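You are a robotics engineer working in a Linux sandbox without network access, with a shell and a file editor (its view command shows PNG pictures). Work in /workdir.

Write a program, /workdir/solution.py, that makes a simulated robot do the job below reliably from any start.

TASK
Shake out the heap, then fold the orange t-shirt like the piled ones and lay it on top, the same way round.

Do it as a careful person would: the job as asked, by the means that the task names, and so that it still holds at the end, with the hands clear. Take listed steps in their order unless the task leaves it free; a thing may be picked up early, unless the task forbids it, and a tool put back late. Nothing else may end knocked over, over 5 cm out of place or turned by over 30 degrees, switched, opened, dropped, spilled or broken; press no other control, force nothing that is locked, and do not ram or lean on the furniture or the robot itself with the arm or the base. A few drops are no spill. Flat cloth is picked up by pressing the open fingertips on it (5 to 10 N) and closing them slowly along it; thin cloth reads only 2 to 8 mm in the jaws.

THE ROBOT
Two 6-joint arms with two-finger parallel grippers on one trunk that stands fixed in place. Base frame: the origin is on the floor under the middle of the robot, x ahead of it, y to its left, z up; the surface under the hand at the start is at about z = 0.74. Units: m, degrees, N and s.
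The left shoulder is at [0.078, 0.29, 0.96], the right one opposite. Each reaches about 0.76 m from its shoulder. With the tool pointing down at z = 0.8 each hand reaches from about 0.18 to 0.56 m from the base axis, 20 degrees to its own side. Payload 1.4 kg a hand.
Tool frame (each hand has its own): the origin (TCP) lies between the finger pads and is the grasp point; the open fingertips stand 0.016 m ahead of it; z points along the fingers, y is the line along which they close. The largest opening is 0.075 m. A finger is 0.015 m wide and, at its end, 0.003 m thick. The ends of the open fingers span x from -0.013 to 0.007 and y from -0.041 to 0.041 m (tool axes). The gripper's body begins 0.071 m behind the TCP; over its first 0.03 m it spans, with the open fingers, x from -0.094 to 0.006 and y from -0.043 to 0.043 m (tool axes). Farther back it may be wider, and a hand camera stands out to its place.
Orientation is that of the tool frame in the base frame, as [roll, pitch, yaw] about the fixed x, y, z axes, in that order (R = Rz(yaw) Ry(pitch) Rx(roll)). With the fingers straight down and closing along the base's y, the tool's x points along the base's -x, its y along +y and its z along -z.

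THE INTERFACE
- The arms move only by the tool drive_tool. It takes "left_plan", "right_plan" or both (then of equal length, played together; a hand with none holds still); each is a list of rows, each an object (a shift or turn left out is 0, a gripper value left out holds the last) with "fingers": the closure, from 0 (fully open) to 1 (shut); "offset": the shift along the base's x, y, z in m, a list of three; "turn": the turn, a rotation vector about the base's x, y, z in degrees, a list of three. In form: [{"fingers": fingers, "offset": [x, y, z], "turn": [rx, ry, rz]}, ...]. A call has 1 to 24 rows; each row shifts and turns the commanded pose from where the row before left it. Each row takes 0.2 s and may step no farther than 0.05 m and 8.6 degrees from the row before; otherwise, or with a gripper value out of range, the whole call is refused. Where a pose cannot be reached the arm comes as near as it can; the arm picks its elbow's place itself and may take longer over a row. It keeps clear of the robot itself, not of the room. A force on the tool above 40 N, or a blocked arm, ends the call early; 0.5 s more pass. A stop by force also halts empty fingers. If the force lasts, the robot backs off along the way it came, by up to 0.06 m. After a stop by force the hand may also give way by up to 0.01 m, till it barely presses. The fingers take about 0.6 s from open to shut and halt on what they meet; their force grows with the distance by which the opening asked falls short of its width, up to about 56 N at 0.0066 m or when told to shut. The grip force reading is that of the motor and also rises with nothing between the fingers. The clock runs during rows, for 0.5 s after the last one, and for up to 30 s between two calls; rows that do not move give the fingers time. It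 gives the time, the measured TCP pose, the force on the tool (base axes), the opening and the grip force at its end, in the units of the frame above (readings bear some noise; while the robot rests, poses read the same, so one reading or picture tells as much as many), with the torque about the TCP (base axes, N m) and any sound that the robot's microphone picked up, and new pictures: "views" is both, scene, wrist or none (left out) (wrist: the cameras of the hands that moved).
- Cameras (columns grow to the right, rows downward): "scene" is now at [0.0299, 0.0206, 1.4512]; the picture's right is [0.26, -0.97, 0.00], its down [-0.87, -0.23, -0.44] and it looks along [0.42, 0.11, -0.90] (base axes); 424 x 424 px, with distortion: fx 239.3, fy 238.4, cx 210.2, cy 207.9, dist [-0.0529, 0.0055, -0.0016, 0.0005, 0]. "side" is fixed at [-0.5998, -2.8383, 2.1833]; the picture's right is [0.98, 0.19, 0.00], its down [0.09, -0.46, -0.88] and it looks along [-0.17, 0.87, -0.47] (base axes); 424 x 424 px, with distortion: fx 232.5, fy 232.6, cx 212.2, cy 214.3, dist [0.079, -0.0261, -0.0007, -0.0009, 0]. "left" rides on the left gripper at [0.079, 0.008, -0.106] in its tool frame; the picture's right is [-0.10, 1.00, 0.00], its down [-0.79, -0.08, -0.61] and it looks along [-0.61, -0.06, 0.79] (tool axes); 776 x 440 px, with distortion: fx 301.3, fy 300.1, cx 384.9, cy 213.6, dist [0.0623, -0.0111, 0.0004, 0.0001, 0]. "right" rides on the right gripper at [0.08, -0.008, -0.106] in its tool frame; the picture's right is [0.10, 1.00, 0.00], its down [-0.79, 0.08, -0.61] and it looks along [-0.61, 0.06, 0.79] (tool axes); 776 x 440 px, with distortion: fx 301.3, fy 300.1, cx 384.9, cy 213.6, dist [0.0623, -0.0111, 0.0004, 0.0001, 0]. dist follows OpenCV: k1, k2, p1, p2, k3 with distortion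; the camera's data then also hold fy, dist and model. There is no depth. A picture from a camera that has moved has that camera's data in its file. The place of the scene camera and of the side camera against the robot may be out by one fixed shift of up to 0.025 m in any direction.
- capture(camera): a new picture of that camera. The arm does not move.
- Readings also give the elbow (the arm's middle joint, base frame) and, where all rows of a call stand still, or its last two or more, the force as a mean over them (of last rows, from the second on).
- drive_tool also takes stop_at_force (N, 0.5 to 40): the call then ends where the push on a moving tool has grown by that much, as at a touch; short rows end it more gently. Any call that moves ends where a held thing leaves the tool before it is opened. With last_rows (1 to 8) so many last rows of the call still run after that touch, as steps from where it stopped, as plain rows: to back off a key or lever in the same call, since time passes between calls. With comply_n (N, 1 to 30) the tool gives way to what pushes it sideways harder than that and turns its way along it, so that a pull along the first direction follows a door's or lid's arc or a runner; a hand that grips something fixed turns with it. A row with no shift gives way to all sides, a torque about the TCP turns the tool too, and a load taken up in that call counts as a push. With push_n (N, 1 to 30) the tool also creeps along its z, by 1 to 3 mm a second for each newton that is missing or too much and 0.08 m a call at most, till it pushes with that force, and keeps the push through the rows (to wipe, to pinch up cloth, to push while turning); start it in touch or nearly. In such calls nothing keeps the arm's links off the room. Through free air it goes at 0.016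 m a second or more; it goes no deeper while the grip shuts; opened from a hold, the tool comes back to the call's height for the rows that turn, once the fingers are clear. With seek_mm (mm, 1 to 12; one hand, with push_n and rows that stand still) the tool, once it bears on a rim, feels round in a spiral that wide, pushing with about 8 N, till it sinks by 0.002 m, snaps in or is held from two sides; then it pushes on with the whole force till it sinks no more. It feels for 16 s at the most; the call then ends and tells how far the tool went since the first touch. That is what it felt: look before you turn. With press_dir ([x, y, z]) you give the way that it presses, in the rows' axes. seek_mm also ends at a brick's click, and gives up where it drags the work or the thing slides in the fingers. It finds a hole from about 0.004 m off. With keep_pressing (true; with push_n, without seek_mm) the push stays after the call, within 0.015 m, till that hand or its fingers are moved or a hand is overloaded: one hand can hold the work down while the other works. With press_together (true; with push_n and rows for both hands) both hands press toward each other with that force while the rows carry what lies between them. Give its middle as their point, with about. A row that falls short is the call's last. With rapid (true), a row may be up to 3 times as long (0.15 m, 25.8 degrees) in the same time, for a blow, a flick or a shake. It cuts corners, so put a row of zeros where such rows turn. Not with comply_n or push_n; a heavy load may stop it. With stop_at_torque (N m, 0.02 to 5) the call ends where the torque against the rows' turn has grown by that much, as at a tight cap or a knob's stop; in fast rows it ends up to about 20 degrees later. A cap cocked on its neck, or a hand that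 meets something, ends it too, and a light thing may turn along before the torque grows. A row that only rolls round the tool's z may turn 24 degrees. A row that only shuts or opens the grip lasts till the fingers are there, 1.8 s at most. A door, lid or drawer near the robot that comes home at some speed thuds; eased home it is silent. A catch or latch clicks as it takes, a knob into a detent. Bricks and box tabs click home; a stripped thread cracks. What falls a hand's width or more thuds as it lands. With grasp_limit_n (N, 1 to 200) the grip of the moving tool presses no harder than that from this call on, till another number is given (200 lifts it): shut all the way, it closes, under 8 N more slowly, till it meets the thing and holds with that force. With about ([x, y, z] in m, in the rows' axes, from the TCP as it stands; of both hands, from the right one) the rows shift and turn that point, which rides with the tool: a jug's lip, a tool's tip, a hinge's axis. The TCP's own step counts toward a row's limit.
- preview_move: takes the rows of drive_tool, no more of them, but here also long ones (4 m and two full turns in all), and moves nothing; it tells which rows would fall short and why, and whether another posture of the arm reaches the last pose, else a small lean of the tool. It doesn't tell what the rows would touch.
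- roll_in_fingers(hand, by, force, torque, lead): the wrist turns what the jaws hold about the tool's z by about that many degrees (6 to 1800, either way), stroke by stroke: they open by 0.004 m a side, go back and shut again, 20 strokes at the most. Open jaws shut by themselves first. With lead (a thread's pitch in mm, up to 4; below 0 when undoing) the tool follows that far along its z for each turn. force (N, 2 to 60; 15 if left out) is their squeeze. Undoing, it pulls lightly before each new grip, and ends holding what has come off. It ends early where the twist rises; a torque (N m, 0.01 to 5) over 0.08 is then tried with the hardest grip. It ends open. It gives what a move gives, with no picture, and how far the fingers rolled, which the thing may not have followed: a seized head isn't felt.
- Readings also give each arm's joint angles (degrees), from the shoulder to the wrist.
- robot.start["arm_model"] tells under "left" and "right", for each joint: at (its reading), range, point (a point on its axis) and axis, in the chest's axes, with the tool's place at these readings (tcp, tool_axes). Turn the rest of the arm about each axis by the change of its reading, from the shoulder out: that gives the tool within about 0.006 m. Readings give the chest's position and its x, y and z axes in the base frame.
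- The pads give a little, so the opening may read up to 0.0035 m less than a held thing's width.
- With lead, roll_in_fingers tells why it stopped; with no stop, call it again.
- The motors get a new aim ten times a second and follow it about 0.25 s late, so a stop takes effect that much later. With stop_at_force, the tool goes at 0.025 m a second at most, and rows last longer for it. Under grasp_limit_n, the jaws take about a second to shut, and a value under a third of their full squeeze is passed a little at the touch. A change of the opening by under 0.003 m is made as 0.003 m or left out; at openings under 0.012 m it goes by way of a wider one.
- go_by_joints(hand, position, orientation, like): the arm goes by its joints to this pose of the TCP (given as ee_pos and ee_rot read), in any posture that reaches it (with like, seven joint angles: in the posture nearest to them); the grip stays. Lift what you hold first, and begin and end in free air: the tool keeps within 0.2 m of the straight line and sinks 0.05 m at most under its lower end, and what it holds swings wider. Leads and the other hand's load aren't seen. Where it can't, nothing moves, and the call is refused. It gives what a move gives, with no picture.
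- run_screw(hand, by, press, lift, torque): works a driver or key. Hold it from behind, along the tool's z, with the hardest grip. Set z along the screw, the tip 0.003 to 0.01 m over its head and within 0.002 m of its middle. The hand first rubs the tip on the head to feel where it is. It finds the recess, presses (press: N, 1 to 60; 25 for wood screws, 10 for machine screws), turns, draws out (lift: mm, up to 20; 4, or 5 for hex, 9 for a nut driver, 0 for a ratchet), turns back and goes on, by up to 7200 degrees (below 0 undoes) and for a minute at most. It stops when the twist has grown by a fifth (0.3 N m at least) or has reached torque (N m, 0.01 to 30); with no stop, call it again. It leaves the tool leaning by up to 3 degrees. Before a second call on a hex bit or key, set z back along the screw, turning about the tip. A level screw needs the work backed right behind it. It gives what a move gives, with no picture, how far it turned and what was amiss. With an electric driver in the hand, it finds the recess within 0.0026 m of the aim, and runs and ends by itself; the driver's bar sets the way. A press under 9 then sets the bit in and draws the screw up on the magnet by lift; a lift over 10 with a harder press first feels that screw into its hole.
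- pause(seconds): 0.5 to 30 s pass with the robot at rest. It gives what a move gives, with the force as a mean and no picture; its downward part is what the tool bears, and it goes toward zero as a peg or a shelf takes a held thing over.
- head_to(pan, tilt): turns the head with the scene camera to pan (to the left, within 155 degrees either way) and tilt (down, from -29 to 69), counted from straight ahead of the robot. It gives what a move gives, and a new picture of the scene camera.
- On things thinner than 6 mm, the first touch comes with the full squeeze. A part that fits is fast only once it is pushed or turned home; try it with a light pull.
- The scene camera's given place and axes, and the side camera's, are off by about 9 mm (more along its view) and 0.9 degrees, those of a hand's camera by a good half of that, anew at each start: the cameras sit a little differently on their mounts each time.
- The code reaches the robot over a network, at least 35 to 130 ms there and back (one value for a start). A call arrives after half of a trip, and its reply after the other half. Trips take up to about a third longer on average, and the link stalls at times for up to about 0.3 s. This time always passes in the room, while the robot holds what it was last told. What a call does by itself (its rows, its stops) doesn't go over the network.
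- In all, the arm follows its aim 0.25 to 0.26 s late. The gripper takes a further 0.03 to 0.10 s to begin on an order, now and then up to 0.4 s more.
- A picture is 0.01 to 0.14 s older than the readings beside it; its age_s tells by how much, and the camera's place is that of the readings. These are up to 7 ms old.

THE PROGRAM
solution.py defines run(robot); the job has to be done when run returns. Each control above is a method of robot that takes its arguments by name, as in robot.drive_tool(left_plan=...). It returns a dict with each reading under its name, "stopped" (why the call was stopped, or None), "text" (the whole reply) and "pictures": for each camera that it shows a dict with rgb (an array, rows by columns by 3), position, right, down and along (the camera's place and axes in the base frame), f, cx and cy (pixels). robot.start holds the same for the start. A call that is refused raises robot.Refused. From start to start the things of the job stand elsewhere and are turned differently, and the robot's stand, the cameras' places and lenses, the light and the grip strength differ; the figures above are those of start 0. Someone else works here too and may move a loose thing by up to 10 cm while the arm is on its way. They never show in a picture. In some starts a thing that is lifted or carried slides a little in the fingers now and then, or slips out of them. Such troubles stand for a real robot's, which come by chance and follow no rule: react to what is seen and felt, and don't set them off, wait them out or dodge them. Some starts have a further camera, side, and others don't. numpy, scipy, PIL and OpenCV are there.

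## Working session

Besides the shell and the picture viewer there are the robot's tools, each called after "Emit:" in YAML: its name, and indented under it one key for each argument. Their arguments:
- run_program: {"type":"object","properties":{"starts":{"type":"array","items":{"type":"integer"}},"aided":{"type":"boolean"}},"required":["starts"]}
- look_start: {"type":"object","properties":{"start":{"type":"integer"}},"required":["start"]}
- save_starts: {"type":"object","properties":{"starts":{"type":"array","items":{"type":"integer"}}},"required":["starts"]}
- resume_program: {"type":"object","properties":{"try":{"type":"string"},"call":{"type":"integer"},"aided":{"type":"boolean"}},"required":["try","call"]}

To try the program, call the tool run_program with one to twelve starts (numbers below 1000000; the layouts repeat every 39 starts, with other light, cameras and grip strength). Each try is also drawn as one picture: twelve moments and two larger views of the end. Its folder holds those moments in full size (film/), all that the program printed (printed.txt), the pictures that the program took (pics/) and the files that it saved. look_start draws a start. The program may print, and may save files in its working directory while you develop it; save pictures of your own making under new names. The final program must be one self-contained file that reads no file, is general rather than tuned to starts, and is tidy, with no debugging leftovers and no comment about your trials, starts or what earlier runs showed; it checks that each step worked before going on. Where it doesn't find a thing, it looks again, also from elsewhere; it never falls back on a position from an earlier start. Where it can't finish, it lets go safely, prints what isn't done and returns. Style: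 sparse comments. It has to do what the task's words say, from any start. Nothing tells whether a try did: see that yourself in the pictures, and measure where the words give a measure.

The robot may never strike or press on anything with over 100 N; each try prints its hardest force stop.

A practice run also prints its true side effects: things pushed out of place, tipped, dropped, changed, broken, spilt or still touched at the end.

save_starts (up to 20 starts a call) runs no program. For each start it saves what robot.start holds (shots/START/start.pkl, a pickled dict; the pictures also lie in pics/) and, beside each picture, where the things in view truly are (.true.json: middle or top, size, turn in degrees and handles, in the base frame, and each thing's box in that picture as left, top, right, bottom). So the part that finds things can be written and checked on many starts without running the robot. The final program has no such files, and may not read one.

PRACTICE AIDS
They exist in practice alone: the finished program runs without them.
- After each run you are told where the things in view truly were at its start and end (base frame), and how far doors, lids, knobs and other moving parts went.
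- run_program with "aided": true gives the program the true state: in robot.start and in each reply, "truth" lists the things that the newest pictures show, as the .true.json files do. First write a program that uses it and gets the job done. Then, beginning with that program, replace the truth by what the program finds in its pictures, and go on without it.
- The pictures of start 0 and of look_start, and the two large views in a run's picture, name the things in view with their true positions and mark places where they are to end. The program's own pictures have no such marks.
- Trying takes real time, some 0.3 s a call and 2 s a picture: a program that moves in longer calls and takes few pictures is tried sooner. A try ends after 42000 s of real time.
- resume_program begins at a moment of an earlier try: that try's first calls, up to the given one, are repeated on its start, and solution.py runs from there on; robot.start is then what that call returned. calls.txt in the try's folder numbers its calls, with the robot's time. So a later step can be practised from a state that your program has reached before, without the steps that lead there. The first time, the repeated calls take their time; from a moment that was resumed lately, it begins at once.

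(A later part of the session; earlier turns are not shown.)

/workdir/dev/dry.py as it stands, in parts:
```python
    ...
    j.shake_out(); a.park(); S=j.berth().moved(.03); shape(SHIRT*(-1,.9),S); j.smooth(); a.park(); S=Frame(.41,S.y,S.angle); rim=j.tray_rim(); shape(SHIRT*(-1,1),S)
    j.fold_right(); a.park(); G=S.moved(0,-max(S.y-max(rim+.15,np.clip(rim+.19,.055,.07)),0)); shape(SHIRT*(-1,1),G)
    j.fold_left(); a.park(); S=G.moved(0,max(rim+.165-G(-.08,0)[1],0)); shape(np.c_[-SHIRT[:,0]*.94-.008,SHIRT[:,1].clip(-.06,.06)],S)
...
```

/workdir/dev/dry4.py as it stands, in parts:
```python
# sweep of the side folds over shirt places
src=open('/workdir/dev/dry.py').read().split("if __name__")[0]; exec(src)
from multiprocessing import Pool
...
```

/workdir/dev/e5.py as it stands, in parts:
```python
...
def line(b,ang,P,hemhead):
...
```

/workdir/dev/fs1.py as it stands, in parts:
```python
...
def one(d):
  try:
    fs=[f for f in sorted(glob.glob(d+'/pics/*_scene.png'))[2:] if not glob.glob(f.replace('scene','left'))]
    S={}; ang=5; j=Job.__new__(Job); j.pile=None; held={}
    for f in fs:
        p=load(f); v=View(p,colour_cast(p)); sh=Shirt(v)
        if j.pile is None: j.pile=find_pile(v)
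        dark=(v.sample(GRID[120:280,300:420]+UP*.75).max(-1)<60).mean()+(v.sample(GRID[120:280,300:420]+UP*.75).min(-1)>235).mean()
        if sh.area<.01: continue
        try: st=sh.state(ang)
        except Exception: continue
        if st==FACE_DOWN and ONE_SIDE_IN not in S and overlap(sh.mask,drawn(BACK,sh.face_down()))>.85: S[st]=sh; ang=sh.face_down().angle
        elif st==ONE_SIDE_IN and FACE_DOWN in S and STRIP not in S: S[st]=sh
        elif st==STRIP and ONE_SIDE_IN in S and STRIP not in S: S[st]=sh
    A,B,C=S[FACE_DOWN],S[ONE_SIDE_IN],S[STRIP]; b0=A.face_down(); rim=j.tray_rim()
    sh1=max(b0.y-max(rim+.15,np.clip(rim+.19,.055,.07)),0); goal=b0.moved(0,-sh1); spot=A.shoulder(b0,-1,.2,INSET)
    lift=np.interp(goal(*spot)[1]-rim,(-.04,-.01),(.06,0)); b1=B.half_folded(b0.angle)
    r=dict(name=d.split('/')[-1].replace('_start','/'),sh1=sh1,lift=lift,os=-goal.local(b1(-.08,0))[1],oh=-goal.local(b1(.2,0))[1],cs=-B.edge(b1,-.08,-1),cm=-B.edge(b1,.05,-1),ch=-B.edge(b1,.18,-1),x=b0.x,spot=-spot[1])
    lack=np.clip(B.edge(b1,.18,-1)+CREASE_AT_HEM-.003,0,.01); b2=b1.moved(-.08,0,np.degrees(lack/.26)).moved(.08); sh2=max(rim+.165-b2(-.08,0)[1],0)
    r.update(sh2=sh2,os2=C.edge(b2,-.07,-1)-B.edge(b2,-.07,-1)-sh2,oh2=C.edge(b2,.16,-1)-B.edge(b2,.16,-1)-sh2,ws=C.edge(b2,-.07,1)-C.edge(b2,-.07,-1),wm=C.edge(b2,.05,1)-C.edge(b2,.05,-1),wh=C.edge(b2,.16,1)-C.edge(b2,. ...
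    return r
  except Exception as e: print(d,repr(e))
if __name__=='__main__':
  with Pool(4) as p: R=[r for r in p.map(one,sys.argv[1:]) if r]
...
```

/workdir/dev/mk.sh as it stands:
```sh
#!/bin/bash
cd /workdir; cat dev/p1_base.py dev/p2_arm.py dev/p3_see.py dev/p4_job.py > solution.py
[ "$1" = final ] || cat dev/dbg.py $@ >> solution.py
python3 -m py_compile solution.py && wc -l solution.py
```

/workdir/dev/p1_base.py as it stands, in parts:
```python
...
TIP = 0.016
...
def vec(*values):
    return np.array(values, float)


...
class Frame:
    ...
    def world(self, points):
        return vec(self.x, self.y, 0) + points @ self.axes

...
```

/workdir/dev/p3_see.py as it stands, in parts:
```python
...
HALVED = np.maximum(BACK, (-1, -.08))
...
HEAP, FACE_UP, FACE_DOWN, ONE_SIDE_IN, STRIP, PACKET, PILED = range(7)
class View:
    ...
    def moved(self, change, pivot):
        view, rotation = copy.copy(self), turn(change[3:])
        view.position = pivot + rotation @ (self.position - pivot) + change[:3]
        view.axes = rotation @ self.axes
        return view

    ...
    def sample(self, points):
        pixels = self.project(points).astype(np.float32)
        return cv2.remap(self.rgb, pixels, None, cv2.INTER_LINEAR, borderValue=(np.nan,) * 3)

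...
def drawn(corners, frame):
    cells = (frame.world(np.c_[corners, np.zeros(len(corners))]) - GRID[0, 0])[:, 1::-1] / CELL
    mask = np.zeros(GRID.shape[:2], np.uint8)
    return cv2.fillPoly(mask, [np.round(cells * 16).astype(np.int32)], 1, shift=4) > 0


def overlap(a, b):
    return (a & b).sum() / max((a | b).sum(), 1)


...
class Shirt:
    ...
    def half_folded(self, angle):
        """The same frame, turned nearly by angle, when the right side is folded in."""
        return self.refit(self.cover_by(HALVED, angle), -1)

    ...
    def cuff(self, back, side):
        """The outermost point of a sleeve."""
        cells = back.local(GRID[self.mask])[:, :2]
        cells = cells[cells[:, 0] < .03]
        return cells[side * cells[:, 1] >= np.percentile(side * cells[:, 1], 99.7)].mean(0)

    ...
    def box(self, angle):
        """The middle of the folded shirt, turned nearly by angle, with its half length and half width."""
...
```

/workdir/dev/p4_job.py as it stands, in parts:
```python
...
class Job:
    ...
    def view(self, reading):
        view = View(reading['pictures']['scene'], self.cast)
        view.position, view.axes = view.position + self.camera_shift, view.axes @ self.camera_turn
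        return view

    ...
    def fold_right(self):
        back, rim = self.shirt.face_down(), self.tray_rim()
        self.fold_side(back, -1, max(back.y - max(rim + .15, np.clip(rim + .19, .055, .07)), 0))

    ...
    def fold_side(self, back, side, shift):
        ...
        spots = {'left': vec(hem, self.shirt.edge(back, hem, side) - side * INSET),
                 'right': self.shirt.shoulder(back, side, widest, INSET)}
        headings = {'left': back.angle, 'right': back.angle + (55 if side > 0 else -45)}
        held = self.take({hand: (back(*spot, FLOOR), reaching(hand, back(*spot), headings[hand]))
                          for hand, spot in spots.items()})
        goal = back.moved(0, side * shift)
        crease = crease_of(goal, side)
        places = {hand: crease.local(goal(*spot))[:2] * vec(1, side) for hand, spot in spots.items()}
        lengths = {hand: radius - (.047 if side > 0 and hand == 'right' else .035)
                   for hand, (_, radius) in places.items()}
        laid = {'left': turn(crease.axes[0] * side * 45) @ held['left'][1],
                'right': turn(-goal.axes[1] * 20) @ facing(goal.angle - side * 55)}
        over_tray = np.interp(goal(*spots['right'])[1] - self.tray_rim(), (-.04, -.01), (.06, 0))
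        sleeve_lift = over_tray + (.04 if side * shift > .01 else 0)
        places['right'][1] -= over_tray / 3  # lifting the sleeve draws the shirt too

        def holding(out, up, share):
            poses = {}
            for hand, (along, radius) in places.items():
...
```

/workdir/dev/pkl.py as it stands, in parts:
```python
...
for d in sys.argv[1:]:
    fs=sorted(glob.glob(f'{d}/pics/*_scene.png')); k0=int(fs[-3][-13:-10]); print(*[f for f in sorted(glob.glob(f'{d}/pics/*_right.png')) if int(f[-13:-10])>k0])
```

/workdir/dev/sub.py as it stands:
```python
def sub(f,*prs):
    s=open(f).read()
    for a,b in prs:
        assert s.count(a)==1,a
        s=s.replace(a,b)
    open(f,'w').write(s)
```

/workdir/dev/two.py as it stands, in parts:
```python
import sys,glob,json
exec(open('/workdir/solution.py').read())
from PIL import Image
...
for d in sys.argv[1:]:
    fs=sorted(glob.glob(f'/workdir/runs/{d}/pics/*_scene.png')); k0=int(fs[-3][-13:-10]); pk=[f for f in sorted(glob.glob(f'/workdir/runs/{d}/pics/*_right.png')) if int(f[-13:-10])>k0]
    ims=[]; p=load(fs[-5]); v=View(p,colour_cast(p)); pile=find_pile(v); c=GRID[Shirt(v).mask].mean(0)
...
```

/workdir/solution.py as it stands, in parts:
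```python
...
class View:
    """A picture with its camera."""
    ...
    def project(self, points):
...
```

View /workdir/m.png

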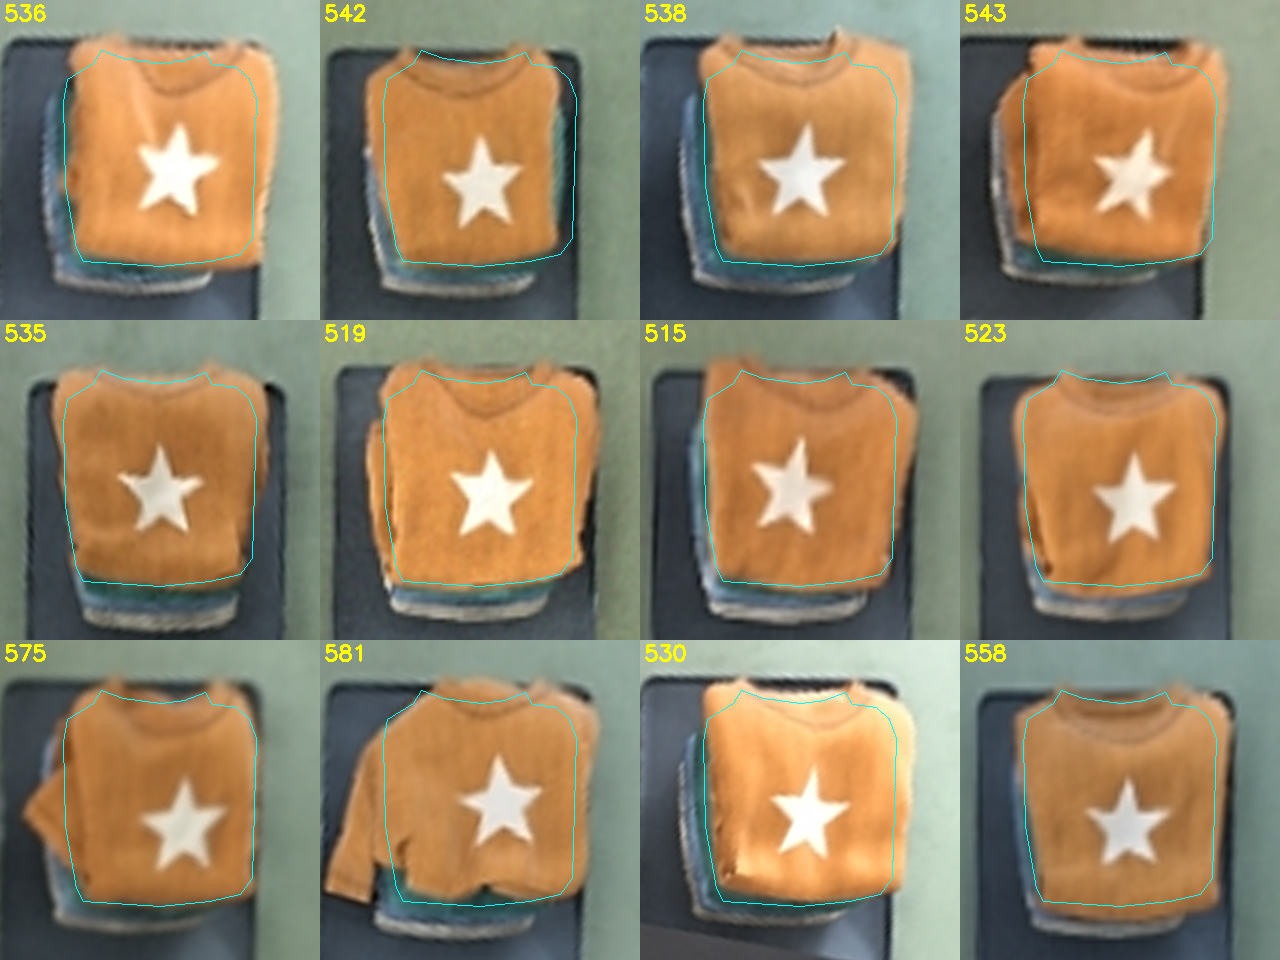

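```bash
cd /workdir; cat > dev/sq2.py <<'E'
# last bare pictures of final-build runs
import sys,glob,json,os
exec(open('/workdir/solution.py').read())
from PIL import Image
def load(f):
    p=json.load(open(f[:-4]+'.json')); p['rgb']=np.array(Image.open(f).convert('RGB')); return p
tiles=[]; N=int(os.environ.get('N',12))
for d in sys.argv[1:]:
    for f in sorted(glob.glob('/workdir/runs/'+d+'/pics/*_scene.png'))[-2-N:-2]:
        k=int(f.split('/')[-1][:3]); p=load(f); v=View(p); n=260
        x,y=np.meshgrid(np.linspace(.7,.24,n),np.linspace(.36,-.1,n),indexing='ij')
        im=cv2.remap(p['rgb'],v.project(np.dstack([x,y,0*x+.755])).astype(np.float32),None,cv2.INTER_CUBIC)
        cv2.putText(im,d[9:]+':%d'%k,(4,16),0,.5,(255,255,0),1); tiles.append(im)
Image.fromarray(np.vstack([np.hstack(tiles[i:i+6]) for i in range(0,len(tiles),6)])).save('/workdir/m.png')
E
python dev/sq2.py 071_start575 071_start581
```

```text
(no output)
```

View /workdir/m.png

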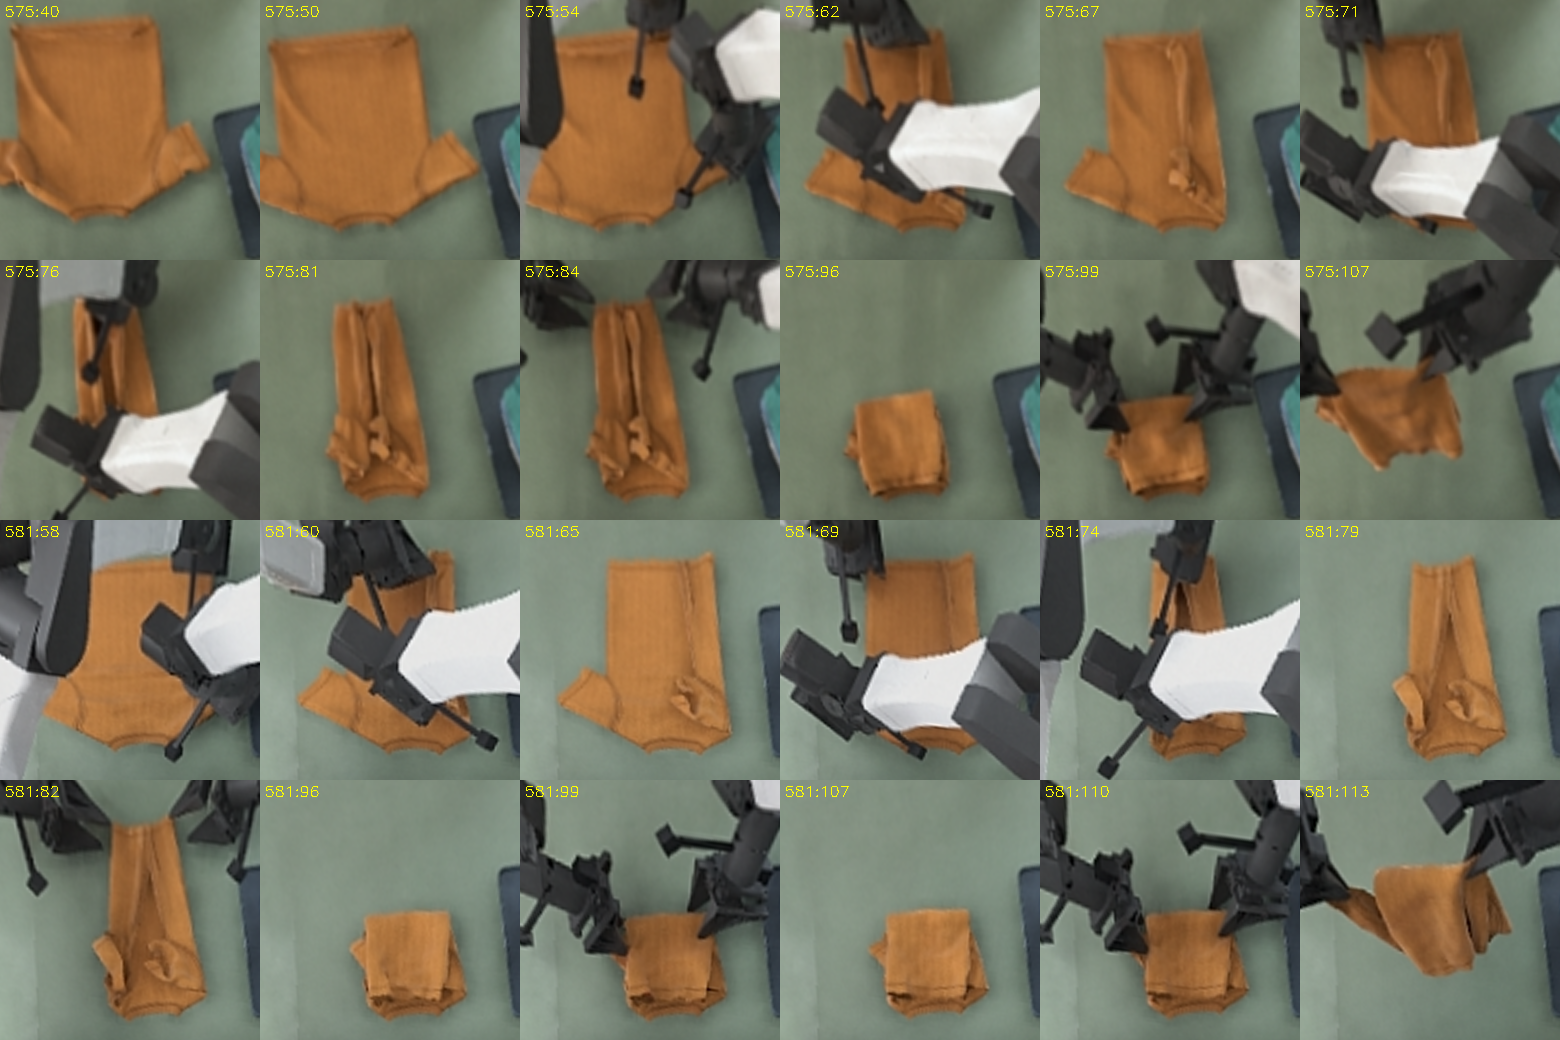

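```bash
cd /workdir; cat > dev/fs2.py <<'E'
src=open('/workdir/dev/fs1.py').read().split("if __name__")[0].replace("    return r\n","""    fr,l,w=C.box(b2.angle); fr=fr.moved(-l); a,b=np.meshgrid(np.arange(.19,-.01,-.001),np.arange(.12,-.1,-.001),indexing='ij')
    r['im']=np.nan_to_num(C.view.sample(fr.world(np.dstack([a,b,0*a+.755])))).clip(0,255).astype(np.uint8)
    r['wid']=min(np.clip(.26-b2(-.06,0)[1],.15,.2),abs(B.cuff(b2,1)[1])-.017)
    k0,k1=(int(F[s][-13:-10]) for s in(ONE_SIDE_IN,STRIP)); p=load([f for f in sorted(glob.glob(d+'/pics/*_right.png')) if k0<int(f[-13:-10])<k1][-1])
    v0=View(p); M=np.array([[.1,1,0],[-.79,.08,-.61],[-.61,.06,.79]]).T; att=v0.axes@np.linalg.inv(M); r['tip']=v0.position-att@vec(.08,-.008,-.106-TIP); r['grip']=p['rgb'][40:340,200:570]
    r['n']=len([f for f in glob.glob(d+'/pics/*_scene.png') if k0<int(f[-13:-10])<k1])
    return r
""").replace("S[st]=sh","S[st]=sh; F[st]=f").replace("S={};","S={}; F={};").replace("elif st==ONE_SIDE_IN and FACE_DOWN in S and STRIP not in S:","elif st==ONE_SIDE_IN and FACE_DOWN in S and STRIP not in S and overlap(sh.mask,drawn(HALVED,sh.half_folded(ang)))>.75:")
exec(src)
with Pool(4) as p: R=[r for r in p.map(one,sys.argv[1:]) if r]
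R.sort(key=lambda r:r['wid']); pickle.dump(R,open('/tmp/fs2.pkl','wb')); T=[]
for r in R[:35]:
    im=r['im'].copy(); cv2.putText(im,'%s w%.0f s%.0f y%.0f n%d'%(r['name'][1:],r['wid']*1e3,r['sh2']*1e3,r['tip'][1]*1e3,r['n']),(2,12),0,.42,(255,255,0),1); T.append(im)
while len(T)%7: T.append(T[0]*0)
Image.fromarray(np.vstack([np.hstack(T[i:i+7]) for i in range(0,len(T),7)])).save('/workdir/m.png')
E
python dev/fs2.py $(ls -d runs/06[4-9]_start*/pics runs/07*/pics | sed 's/\/pics//')
```

```text
runs/065_start436 KeyError(2)
runs/065_start438 KeyError(2)
runs/070_start506 KeyError(2)
runs/064_start32 KeyError(2)
runs/066_start446 KeyError(2)
runs/065_start432 KeyError(2)
runs/071_start523 KeyError(2)
runs/067_start446 KeyError(2)
runs/068_start514 KeyError(2)
```

View /workdir/m.png

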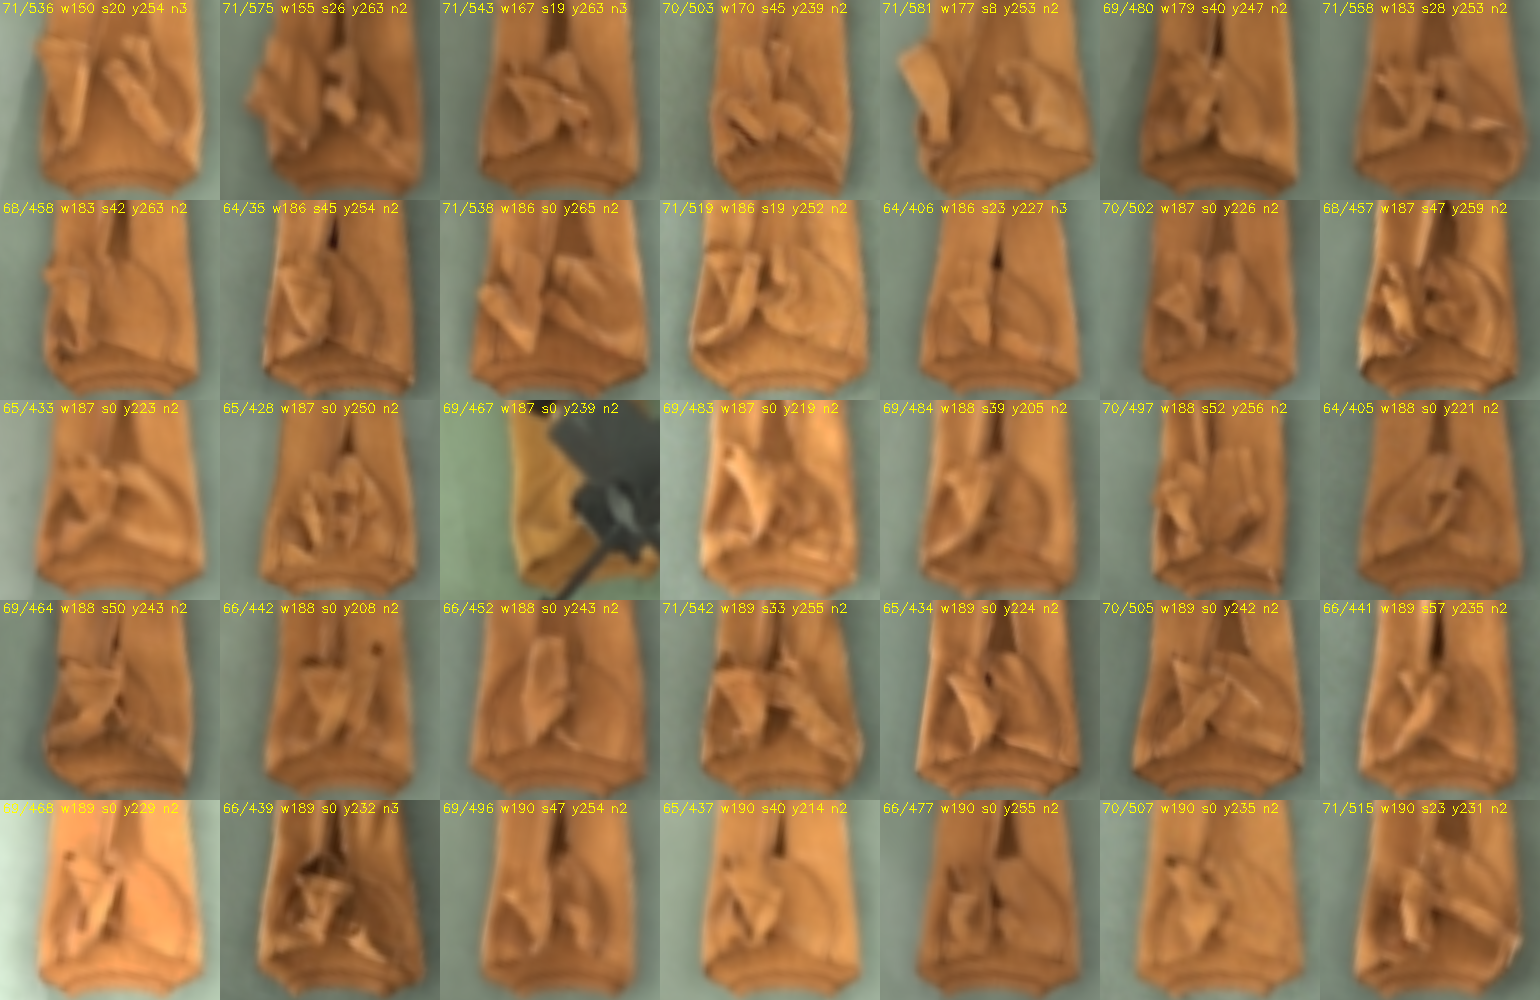

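```bash
cd /workdir; python - <<'E'
exec(open('dev/sub.py').read())
sub('dev/p4_job.py',('max(rim + .15, np.clip','max(rim + .125, np.clip'),
('''        lengths = {hand: radius - (.047 if side > 0 and hand == 'right' else .035)
                   for hand, (_, radius) in places.items()}
''','''        lengths = {hand: radius - .035 for hand, (_, radius) in places.items()}
        if side > 0:  # the cuff must come to lie inside the crease, wherever the sleeve is held
            lengths['right'] = max(lengths['right'] - .012, .057)
'''))
sub('dev/dry.py',('max(rim+.15,','max(rim+.125,'))
E
python dev/dry.py 8 12 16; dev/mk.sh final; awk 'length>120' solution.py; sed -n '/def fold_side/,/def fold_hem/p' solution.py
```

```text
8 t 187 {}
12 t 204 {}
16 t 202 {}
1339 solution.py
    def fold_side(self, back, side, shift):
        """Draws the shirt outward by shift at a hem corner and a sleeve, and lays that side over the back."""
        hem = self.shirt.reach(back, side * .11, 1) - .02
        widest = .2 if side < 0 else np.clip(.26 - back(-.06, 0)[1], .15, .2)
        spots = {'left': vec(hem, self.shirt.edge(back, hem, side) - side * INSET),
                 'right': self.shirt.shoulder(back, side, widest, INSET)}
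        headings = {'left': back.angle, 'right': back.angle + (55 if side > 0 else -45)}
        held = self.take({hand: (back(*spot, FLOOR), reaching(hand, back(*spot), headings[hand]))
                          for hand, spot in spots.items()})
        goal = back.moved(0, side * shift)
        crease = crease_of(goal, side)
        places = {hand: crease.local(goal(*spot))[:2] * vec(1, side) for hand, spot in spots.items()}
        lengths = {hand: radius - .035 for hand, (_, radius) in places.items()}
        if side > 0:  # the cuff must come to lie inside the crease, wherever the sleeve is held
            lengths['right'] = max(lengths['right'] - .012, .057)
        laid = {'left': turn(crease.axes[0] * side * 45) @ held['left'][1],
                'right': turn(-goal.axes[1] * 20) @ facing(goal.angle - side * 55)}
        over_tray = np.interp(goal(*spots['right'])[1] - self.tray_rim(), (-.04, -.01), (.06, 0))
        sleeve_lift = over_tray + (.04 if side * shift > .01 else 0)
        places['right'][1] -= over_tray / 3  # lifting the sleeve draws the shirt too

        def holding(out, up, share):
            poses = {}
            for hand, (along, radius) in places.items():
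                radius = np.interp(out, (-1, 1), (lengths[hand], radius))
                height = .02 + max(up * radius, sleeve_lift if hand == 'right' and out >= 0 else 0)
                poses[hand] = (crease(along, side * out * radius, FLOOR + height),
                               turn(turn_between(held[hand][1], laid[hand]) * share) @ held[hand][1])
            return poses

        ways = [self.aims(wish) for wish in (shifted(held, UP * .012), *(holding(*stage) for stage in FOLD_STAGES))]
        self.arms.carry(*map(clear_of_trunk, self.arms.route(ways, .03)), speed=.1, views='scene')
        for _ in range(3):
            excess = self.overhang(back, side, goal)
            if max(excess.values()) < .004:
                break
            for hand in HANDS:
                lengths[hand] = min(lengths[hand] + np.clip(1.8 * excess[hand], -.008, .04), .135)
            self.carry(holding(-1, 0, 1), speed=.05, views='scene')
        self.arms.let_go()
        self.angle = goal.angle

    def fold_hem(self):
```

Emit:
run_program:
  starts: [614,620,597,582,574,577,554,562,653,659,636,621]

```text
start 614: the program ran to its end; ended at 291 s after 113 calls; force stops 0; side effects: none; picture: runs/072_start614/film.png
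truly, at the start (base frame, m): orange baby t-shirt middle [0.403, 0.232, 0.742], its own corners (two of the hem, then the upper outer ends) [[0.278, 0.42, 0.742], [0.187, 0.167, 0.744], [0.415, 0.006, 0.743], [0.556, 0.399, 0.743]], the middle of its top edge [0.555, 0.177, 0.742], 100% lying open; folded teal t-shirt middle [0.385, -0.164, 0.794], turned -75.0 degrees; folded blue t-shirt middle [0.389, -0.157, 0.774], turned -75.0 degrees; folded cream t-shirt middle [0.387, -0.16, 0.754], turned -76.0 degrees; clothes tray middle [0.386, -0.163, 0.746], turned -76.0 degrees
truly, at the end (base frame, m): orange baby t-shirt middle [0.392, -0.16, 0.818], its own corners (two of the hem, then the upper outer ends) [[0.452, -0.118, 0.81], [0.457, -0.196, 0.815], [0.389, -0.153, 0.813], [0.397, -0.134, 0.815]], the middle of its top edge [0.478, -0.156, 0.797], 29% lying open

start 620: the program ran to its end; ended at 281 s after 113 calls; force stops 0; side effects: none; picture: runs/072_start620/film.png
truly, at the start (base frame, m): orange baby t-shirt middle [0.383, 0.26, 0.742], its own corners (two of the hem, then the upper outer ends) [[0.196, 0.389, 0.742], [0.205, 0.12, 0.744], [0.477, 0.054, 0.743], [0.463, 0.472, 0.743]], the middle of its top edge [0.543, 0.265, 0.742], 100% lying open; folded teal t-shirt middle [0.398, -0.169, 0.794], turned -84.0 degrees; folded blue t-shirt middle [0.403, -0.163, 0.774], turned -83.0 degrees; folded cream t-shirt middle [0.401, -0.168, 0.754], turned -85.0 degrees; clothes tray middle [0.399, -0.168, 0.746], turned -84.0 degrees
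truly, at the end (base frame, m): orange baby t-shirt middle [0.391, -0.169, 0.818], its own corners (two of the hem, then the upper outer ends) [[0.434, -0.122, 0.812], [0.441, -0.196, 0.815], [0.4, -0.171, 0.818], [0.397, -0.14, 0.815]], the middle of its top edge [0.492, -0.161, 0.798], 29% lying open

start 597: the program ran to its end; ended at 299 s after 124 calls; force stops 0; side effects: none; picture: runs/072_start597/film.png
truly, at the start (base frame, m): orange baby t-shirt middle [0.427, 0.252, 0.742], its own corners (two of the hem, then the upper outer ends) [[0.304, 0.442, 0.742], [0.21, 0.19, 0.744], [0.436, 0.025, 0.743], [0.583, 0.417, 0.743]], the middle of its top edge [0.578, 0.195, 0.742], 100% lying open; folded teal t-shirt middle [0.368, -0.177, 0.794], turned -100.0 degrees; folded blue t-shirt middle [0.371, -0.183, 0.774], turned -99.0 degrees; folded cream t-shirt middle [0.368, -0.186, 0.754], turned -101.0 degrees; clothes tray middle [0.369, -0.176, 0.746], turned -100.0 degrees
truly, at the end (base frame, m): orange baby t-shirt middle [0.357, -0.194, 0.816], its own corners (two of the hem, then the upper outer ends) [[0.402, -0.166, 0.814], [0.404, -0.254, 0.814], [0.401, -0.213, 0.812], [0.387, -0.192, 0.809]], the middle of its top edge [0.458, -0.19, 0.795], 34% lying open

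start 582: the program ran to its end; ended at 282 s after 114 calls; force stops 0; side effects: none; picture: runs/072_start582/film.png
truly, at the start (base frame, m): orange baby t-shirt middle [0.429, 0.245, 0.742], its own corners (two of the hem, then the upper outer ends) [[0.262, 0.398, 0.742], [0.234, 0.13, 0.744], [0.494, 0.028, 0.743], [0.538, 0.443, 0.743]], the middle of its top edge [0.589, 0.228, 0.742], 100% lying open; folded teal t-shirt middle [0.412, -0.208, 0.794], turned -59.0 degrees; folded blue t-shirt middle [0.413, -0.207, 0.774], turned -59.0 degrees; folded cream t-shirt middle [0.412, -0.21, 0.754], turned -60.0 degrees; clothes tray middle [0.412, -0.207, 0.746], turned -59.0 degrees
truly, at the end (base frame, m): orange baby t-shirt middle [0.414, -0.215, 0.819], its own corners (two of the hem, then the upper outer ends) [[0.447, -0.165, 0.811], [0.484, -0.234, 0.809], [0.432, -0.183, 0.816], [0.419, -0.185, 0.813]], the middle of its top edge [0.497, -0.177, 0.801], 29% lying open

start 574: the program ran to its end; ended at 266 s after 106 calls; force stops 0; side effects: none; picture: runs/072_start574/film.png
truly, at the start (base frame, m): orange baby t-shirt middle [0.503, 0.212, 0.742], its own corners (two of the hem, then the upper outer ends) [[0.347, 0.377, 0.742], [0.3, 0.112, 0.744], [0.552, -0.009, 0.743], [0.626, 0.403, 0.743]], the middle of its top edge [0.661, 0.184, 0.742], 100% lying open; folded teal t-shirt middle [0.42, -0.229, 0.794], turned -117.0 degrees; folded blue t-shirt middle [0.422, -0.233, 0.774], turned -117.0 degrees; folded cream t-shirt middle [0.418, -0.234, 0.754], turned -118.0 degrees; clothes tray middle [0.421, -0.228, 0.746], turned -118.0 degrees
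truly, at the end (base frame, m): orange baby t-shirt middle [0.421, -0.227, 0.819], its own corners (two of the hem, then the upper outer ends) [[0.482, -0.219, 0.811], [0.438, -0.306, 0.815], [0.46, -0.237, 0.822], [0.425, -0.237, 0.812]], the middle of its top edge [0.498, -0.28, 0.797], 29% lying open; folded teal t-shirt middle [0.42, -0.228, 0.794], turned -117.0 degrees
truly, parts that move: pizza box right side turns from 90 (shut) to 0 (open) degrees: 0 at the start, 0 to 0 on the way, 0 at the end

start 577: the program ran to its end; ended at 283 s after 109 calls; force stops 0; side effects: none; picture: runs/072_start577/film.png
truly, at the start (base frame, m): orange baby t-shirt middle [0.448, 0.187, 0.742], its own corners (two of the hem, then the upper outer ends) [[0.231, 0.25, 0.742], [0.325, -0.002, 0.744], [0.603, 0.022, 0.743], [0.457, 0.414, 0.743]], the middle of its top edge [0.599, 0.244, 0.742], 100% lying open; folded teal t-shirt middle [0.344, -0.212, 0.794], turned -79.0 degrees; folded blue t-shirt middle [0.348, -0.205, 0.774], turned -78.0 degrees; folded cream t-shirt middle [0.346, -0.209, 0.754], turned -79.0 degrees; clothes tray middle [0.345, -0.211, 0.746], turned -79.0 degrees
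truly, at the end (base frame, m): orange baby t-shirt middle [0.333, -0.215, 0.819], its own corners (two of the hem, then the upper outer ends) [[0.395, -0.179, 0.821], [0.402, -0.258, 0.811], [0.375, -0.19, 0.818], [0.325, -0.23, 0.809]], the middle of its top edge [0.42, -0.184, 0.806], 28% lying open; folded teal t-shirt middle [0.344, -0.212, 0.794], turned -79.0 degrees; folded blue t-shirt middle [0.348, -0.205, 0.774], turned -78.0 degrees

start 554: the program ran to its end; ended at 291 s after 113 calls; force stops 0; side effects: none; picture: runs/072_start554/film.png
truly, at the start (base frame, m): orange baby t-shirt middle [0.479, 0.204, 0.742], its own corners (two of the hem, then the upper outer ends) [[0.283, 0.315, 0.742], [0.315, 0.048, 0.744], [0.592, 0.007, 0.743], [0.541, 0.422, 0.743]], the middle of its top edge [0.639, 0.223, 0.742], 100% lying open; folded teal t-shirt middle [0.404, -0.201, 0.794], turned -96.0 degrees; folded blue t-shirt middle [0.407, -0.205, 0.774], turned -96.0 degrees; folded cream t-shirt middle [0.404, -0.208, 0.754], turned -97.0 degrees; clothes tray middle [0.405, -0.201, 0.746], turned -96.0 degrees
truly, at the end (base frame, m): orange baby t-shirt middle [0.395, -0.212, 0.818], its own corners (two of the hem, then the upper outer ends) [[0.47, -0.185, 0.814], [0.454, -0.258, 0.809], [0.392, -0.226, 0.815], [0.404, -0.218, 0.811]], the middle of its top edge [0.487, -0.221, 0.806], 30% lying open

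start 562: the program ran to its end; ended at 271 s after 111 calls; force stops 0; side effects: none; picture: runs/072_start562/film.png
truly, at the start (base frame, m): orange baby t-shirt middle [0.419, 0.196, 0.742], its own corners (two of the hem, then the upper outer ends) [[0.246, 0.343, 0.742], [0.228, 0.074, 0.744], [0.492, -0.019, 0.743], [0.52, 0.398, 0.743]], the middle of its top edge [0.579, 0.185, 0.742], 100% lying open; folded teal t-shirt middle [0.361, -0.213, 0.794], turned -105.0 degrees; folded blue t-shirt middle [0.363, -0.221, 0.774], turned -104.0 degrees; folded cream t-shirt middle [0.36, -0.223, 0.754], turned -106.0 degrees; clothes tray middle [0.362, -0.213, 0.746], turned -105.0 degrees
truly, at the end (base frame, m): orange baby t-shirt middle [0.35, -0.21, 0.817], its own corners (two of the hem, then the upper outer ends) [[0.419, -0.18, 0.809], [0.408, -0.26, 0.817], [0.377, -0.194, 0.827], [0.371, -0.195, 0.81]], the middle of its top edge [0.442, -0.243, 0.806], 29% lying open

start 653: the program ran to its end; ended at 278 s after 110 calls; force stops 0; side effects: none; picture: runs/072_start653/film.png
truly, at the start (base frame, m): orange baby t-shirt middle [0.403, 0.232, 0.742], its own corners (two of the hem, then the upper outer ends) [[0.278, 0.42, 0.742], [0.187, 0.167, 0.744], [0.415, 0.005, 0.743], [0.557, 0.399, 0.743]], the middle of its top edge [0.555, 0.177, 0.742], 100% lying open; folded teal t-shirt middle [0.385, -0.164, 0.794], turned -76.0 degrees; folded blue t-shirt middle [0.389, -0.157, 0.774], turned -75.0 degrees; folded cream t-shirt middle [0.387, -0.16, 0.754], turned -76.0 degrees; clothes tray middle [0.386, -0.163, 0.746], turned -76.0 degrees
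truly, at the end (base frame, m): orange baby t-shirt middle [0.379, -0.162, 0.82], its own corners (two of the hem, then the upper outer ends) [[0.416, -0.105, 0.816], [0.438, -0.181, 0.811], [0.401, -0.143, 0.828], [0.405, -0.146, 0.81]], the middle of its top edge [0.472, -0.166, 0.808], 27% lying open

start 659: the program ran to its end; ended at 271 s after 107 calls; force stops 0; side effects: none; picture: runs/072_start659/film.png
truly, at the start (base frame, m): orange baby t-shirt middle [0.383, 0.26, 0.742], its own corners (two of the hem, then the upper outer ends) [[0.196, 0.389, 0.742], [0.205, 0.12, 0.744], [0.477, 0.054, 0.743], [0.463, 0.472, 0.743]], the middle of its top edge [0.543, 0.265, 0.742], 100% lying open; folded teal t-shirt middle [0.398, -0.169, 0.794], turned -84.0 degrees; folded blue t-shirt middle [0.403, -0.163, 0.774], turned -83.0 degrees; folded cream t-shirt middle [0.401, -0.168, 0.754], turned -85.0 degrees; clothes tray middle [0.399, -0.168, 0.746], turned -84.0 degrees
truly, at the end (base frame, m): orange baby t-shirt middle [0.368, -0.172, 0.818], its own corners (two of the hem, then the upper outer ends) [[0.412, -0.132, 0.813], [0.452, -0.206, 0.817], [0.363, -0.198, 0.814], [0.378, -0.166, 0.81]], the middle of its top edge [0.461, -0.163, 0.806], 28% lying open
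Not done: the shirt sticks out beyond the pile

start 636: the program ran to its end; ended at 296 s after 118 calls; force stops 0; side effects: none; picture: runs/072_start636/film.png
truly, at the start (base frame, m): orange baby t-shirt middle [0.427, 0.252, 0.742], its own corners (two of the hem, then the upper outer ends) [[0.304, 0.442, 0.742], [0.21, 0.19, 0.744], [0.436, 0.025, 0.743], [0.582, 0.417, 0.743]], the middle of its top edge [0.578, 0.196, 0.742], 100% lying open; folded teal t-shirt middle [0.368, -0.176, 0.794], turned -100.0 degrees; folded blue t-shirt middle [0.371, -0.182, 0.774], turned -99.0 degrees; folded cream t-shirt middle [0.368, -0.186, 0.754], turned -101.0 degrees; clothes tray middle [0.369, -0.176, 0.746], turned -100.0 degrees
truly, at the end (base frame, m): orange baby t-shirt middle [0.35, -0.197, 0.816], its own corners (two of the hem, then the upper outer ends) [[0.4, -0.173, 0.809], [0.381, -0.292, 0.774], [0.39, -0.201, 0.805], [0.349, -0.174, 0.813]], the middle of its top edge [0.454, -0.199, 0.798], 32% lying open

start 621: the program ran to its end; ended at 291 s after 115 calls; force stops 0; side effects: none; picture: runs/072_start621/film.png
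truly, at the start (base frame, m): orange baby t-shirt middle [0.429, 0.245, 0.742], its own corners (two of the hem, then the upper outer ends) [[0.262, 0.398, 0.742], [0.234, 0.13, 0.744], [0.494, 0.028, 0.743], [0.538, 0.443, 0.743]], the middle of its top edge [0.589, 0.228, 0.742], 100% lying open; folded teal t-shirt middle [0.412, -0.208, 0.794], turned -59.0 degrees; folded blue t-shirt middle [0.413, -0.207, 0.774], turned -59.0 degrees; folded cream t-shirt middle [0.412, -0.21, 0.754], turned -60.0 degrees; clothes tray middle [0.412, -0.207, 0.746], turned -59.0 degrees
truly, at the end (base frame, m): orange baby t-shirt middle [0.412, -0.202, 0.82], its own corners (two of the hem, then the upper outer ends) [[0.45, -0.12, 0.808], [0.473, -0.202, 0.81], [0.445, -0.176, 0.809], [0.42, -0.173, 0.809]], the middle of its top edge [0.492, -0.172, 0.805], 28% lying open
```

```bash
cd /workdir; cp dev/p4_job.py dev/p4_072.py; python dev/fs1.py runs/072_start* 2>/dev/null | head -14; python dev/fin.py 072 614 620 597 582 574 577 554 562 653 659 636 621
```

```text
          sh1 lift   os   oh   cs   cm   ch    x spot  sh2  os2  oh2   ws   wm   wh    y   da
 072/653   61   60   55   61   61   58   47  393  186   82   -4    5  134  125  115   56  -14
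 072/620   59   50   48   54   59   54   46  409  180   74   -1   10  132  123  111   64  -11
 072/614   71   60   26   18   82   76   68  430  190   51  -13   23  169  143  124   96  -20
 072/582   57   60   17   26   73   66   43  422  183   48    2    7  149  135  117   98   -9
 072/636   65   43   39   41   90   73   50  439  177   64  -36   -5  167  141  121   72  -20
 072/574   84   59   17   33   75   63   52  419  187   37   11   15  140  128  114   71   -8
 072/597   66   60    5   18  101   88   64  402  185   36  -13    4  184  153  124   79   -7
 072/621   67   57   18   46   85   52   46  421  185   38    0   18  162  126  112   51   -2
 072/577   86   60   10   30   84   63   48  418  190   29    9   20  154  127  112   72   -8
 072/562   75   45   15   22   78   65   51  435  187   29    9   11  163  135  114   53   -4
 072/659   59   28   23   26   77   70   54  421  171   45  -11   30  159  134  110   60  -15
 072/554   60   32    3   29   96   77   59  444  182   16   15   23  165  146  126   61  -18
rest 0  nan  nan  nan  nan  nan  nan  nan  nan  nan  nan  nan  nan  nan  nan  nan  nan  nan
 614 beyond near -14 far   0 right  -1 left   9 | size 162 x 166 (176 x 158) fill 0.91 turn  -1 star [-17.  -3.] 
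 620 beyond near   4 far  -5 right  -7 left  -4 | size 175 x 147 (176 x 158) fill 0.92 turn   3 star [-19.  -8.] 
 597 beyond near   0 far  -3 right   8 left  18 | size 174 x 184 (176 x 158) fill 0.89 turn   3 star [-17.   6.] 
 582 beyond near  -8 far  -1 right   7 left  -4 | size 167 x 161 (176 x 158) fill 0.87 turn  -5 star [-24. -11.] 
 574 beyond near -10 far  -2 right  -2 left   1 | size 164 x 157 (176 x 158) fill 0.88 turn  -4 star [-14.  -3.] 
 577 beyond near   6 far  -4 right   4 left  -6 | size 178 x 156 (176 x 158) fill 0.89 turn   4 star [-31.   7.] 
 554 beyond near  -2 far  -1 right  11 left  -4 | size 173 x 165 (176 x 158) fill 0.95 turn   2 star [-26.  -5.] 
 562 beyond near   3 far -10 right   0 left   4 | size 169 x 162 (176 x 158) fill 0.91 turn   3 star [-31.  -8.] 
 653 beyond near   1 far  -4 right  -9 left   7 | size 173 x 156 (176 x 158) fill 0.87 turn  -3 star [-18.  -8.] 
 659 beyond near  25 far -22 right   2 left  11 | size 178 x 171 (176 x 158) fill 0.86 turn   7 star [-47.  -5.] Not done: the shirt sticks out beyond the pile; 
 636 beyond near   0 far  -7 right   8 left  -1 | size 169 x 165 (176 x 158) fill 0.92 turn   3 star [-24.   0.] 
 621 beyond near -10 far   4 right   8 left  11 | size 170 x 177 (176 x 158) fill 0.84 turn  -5 star [-27.  -2.] 
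```

View /workdir/m.png

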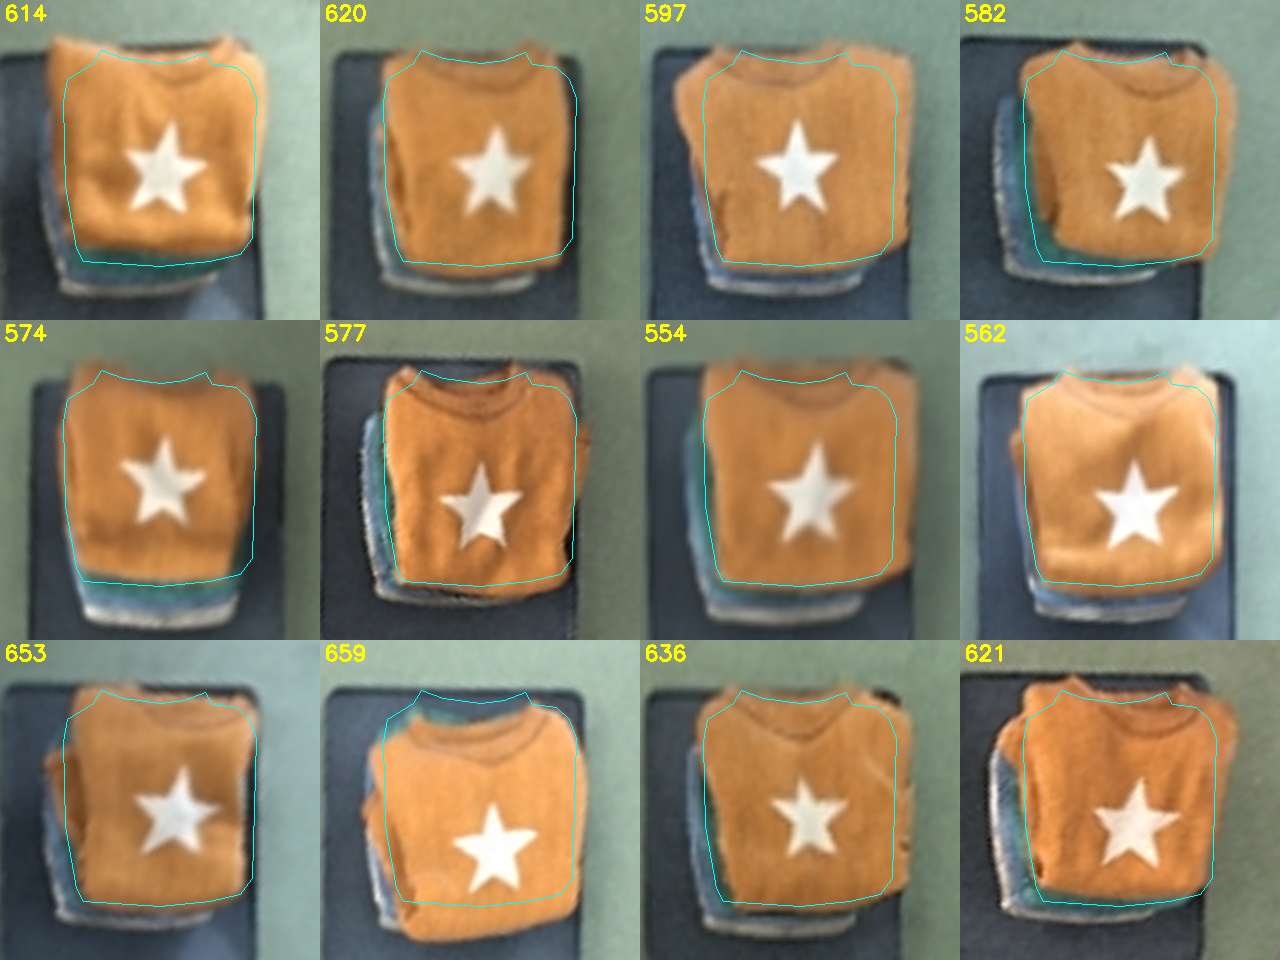

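```bash
cd /workdir; cat > dev/fs3.py <<'E'
src=open('/workdir/dev/fs1.py').read().split("if __name__")[0].replace("    return r\n","""    k1=int(F[ONE_SIDE_IN][-13:-10]); ff=[f for f in fs if int(F[FACE_DOWN][-13:-10])<int(f[-13:-10])<k1]; r['n']=len(ff); r['im']=[]
    a,b=np.meshgrid(np.arange(.05,-.17,-.001),np.arange(.07,-.125,-.001),indexing='ij')
    for f in (ff[-1],F[ONE_SIDE_IN]):
        im=np.nan_to_num(View(load(f)).sample(b1.world(np.dstack([a,b,0*a+.752])))).clip(0,255).astype(np.uint8); cv2.line(im,(147,90),(152,150),(0,255,255),1); r['im'].append(im)
    return r
""").replace("S[st]=sh","S[st]=sh; F[st]=f").replace("S={};","S={}; F={};").replace("elif st==ONE_SIDE_IN and FACE_DOWN in S and STRIP not in S:","elif st==ONE_SIDE_IN and FACE_DOWN in S and STRIP not in S and overlap(sh.mask,drawn(HALVED,sh.half_folded(ang)))>.75:")
exec(src)
with Pool(4) as p: R=[r for r in p.map(one,sys.argv[1:]) if r]
R.sort(key=lambda r:-r['cs']); T=[]
for r in R[:20]:
    im=np.hstack(r['im']); cv2.putText(im,'%s cs%.0f os%.0f y%.0f n%d'%(r['name'][1:],r['cs']*1e3,r['os']*1e3,r['y']*1e3,r['n']),(2,12),0,.42,(255,0,0),1); T.append(im)
while len(T)%4: T.append(T[0]*0)
Image.fromarray(np.vstack([np.hstack(T[i:i+4]) for i in range(0,len(T),4)])).save('/workdir/m.png')
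print(len(R),np.bincount([r['n'] for r in R]))
E
python dev/fs3.py $(ls -d runs/06[4-9]_start*/pics runs/07*/pics | sed 's/\/pics//') | tail -1
```

```text
88 [ 0 64 18  6]
```

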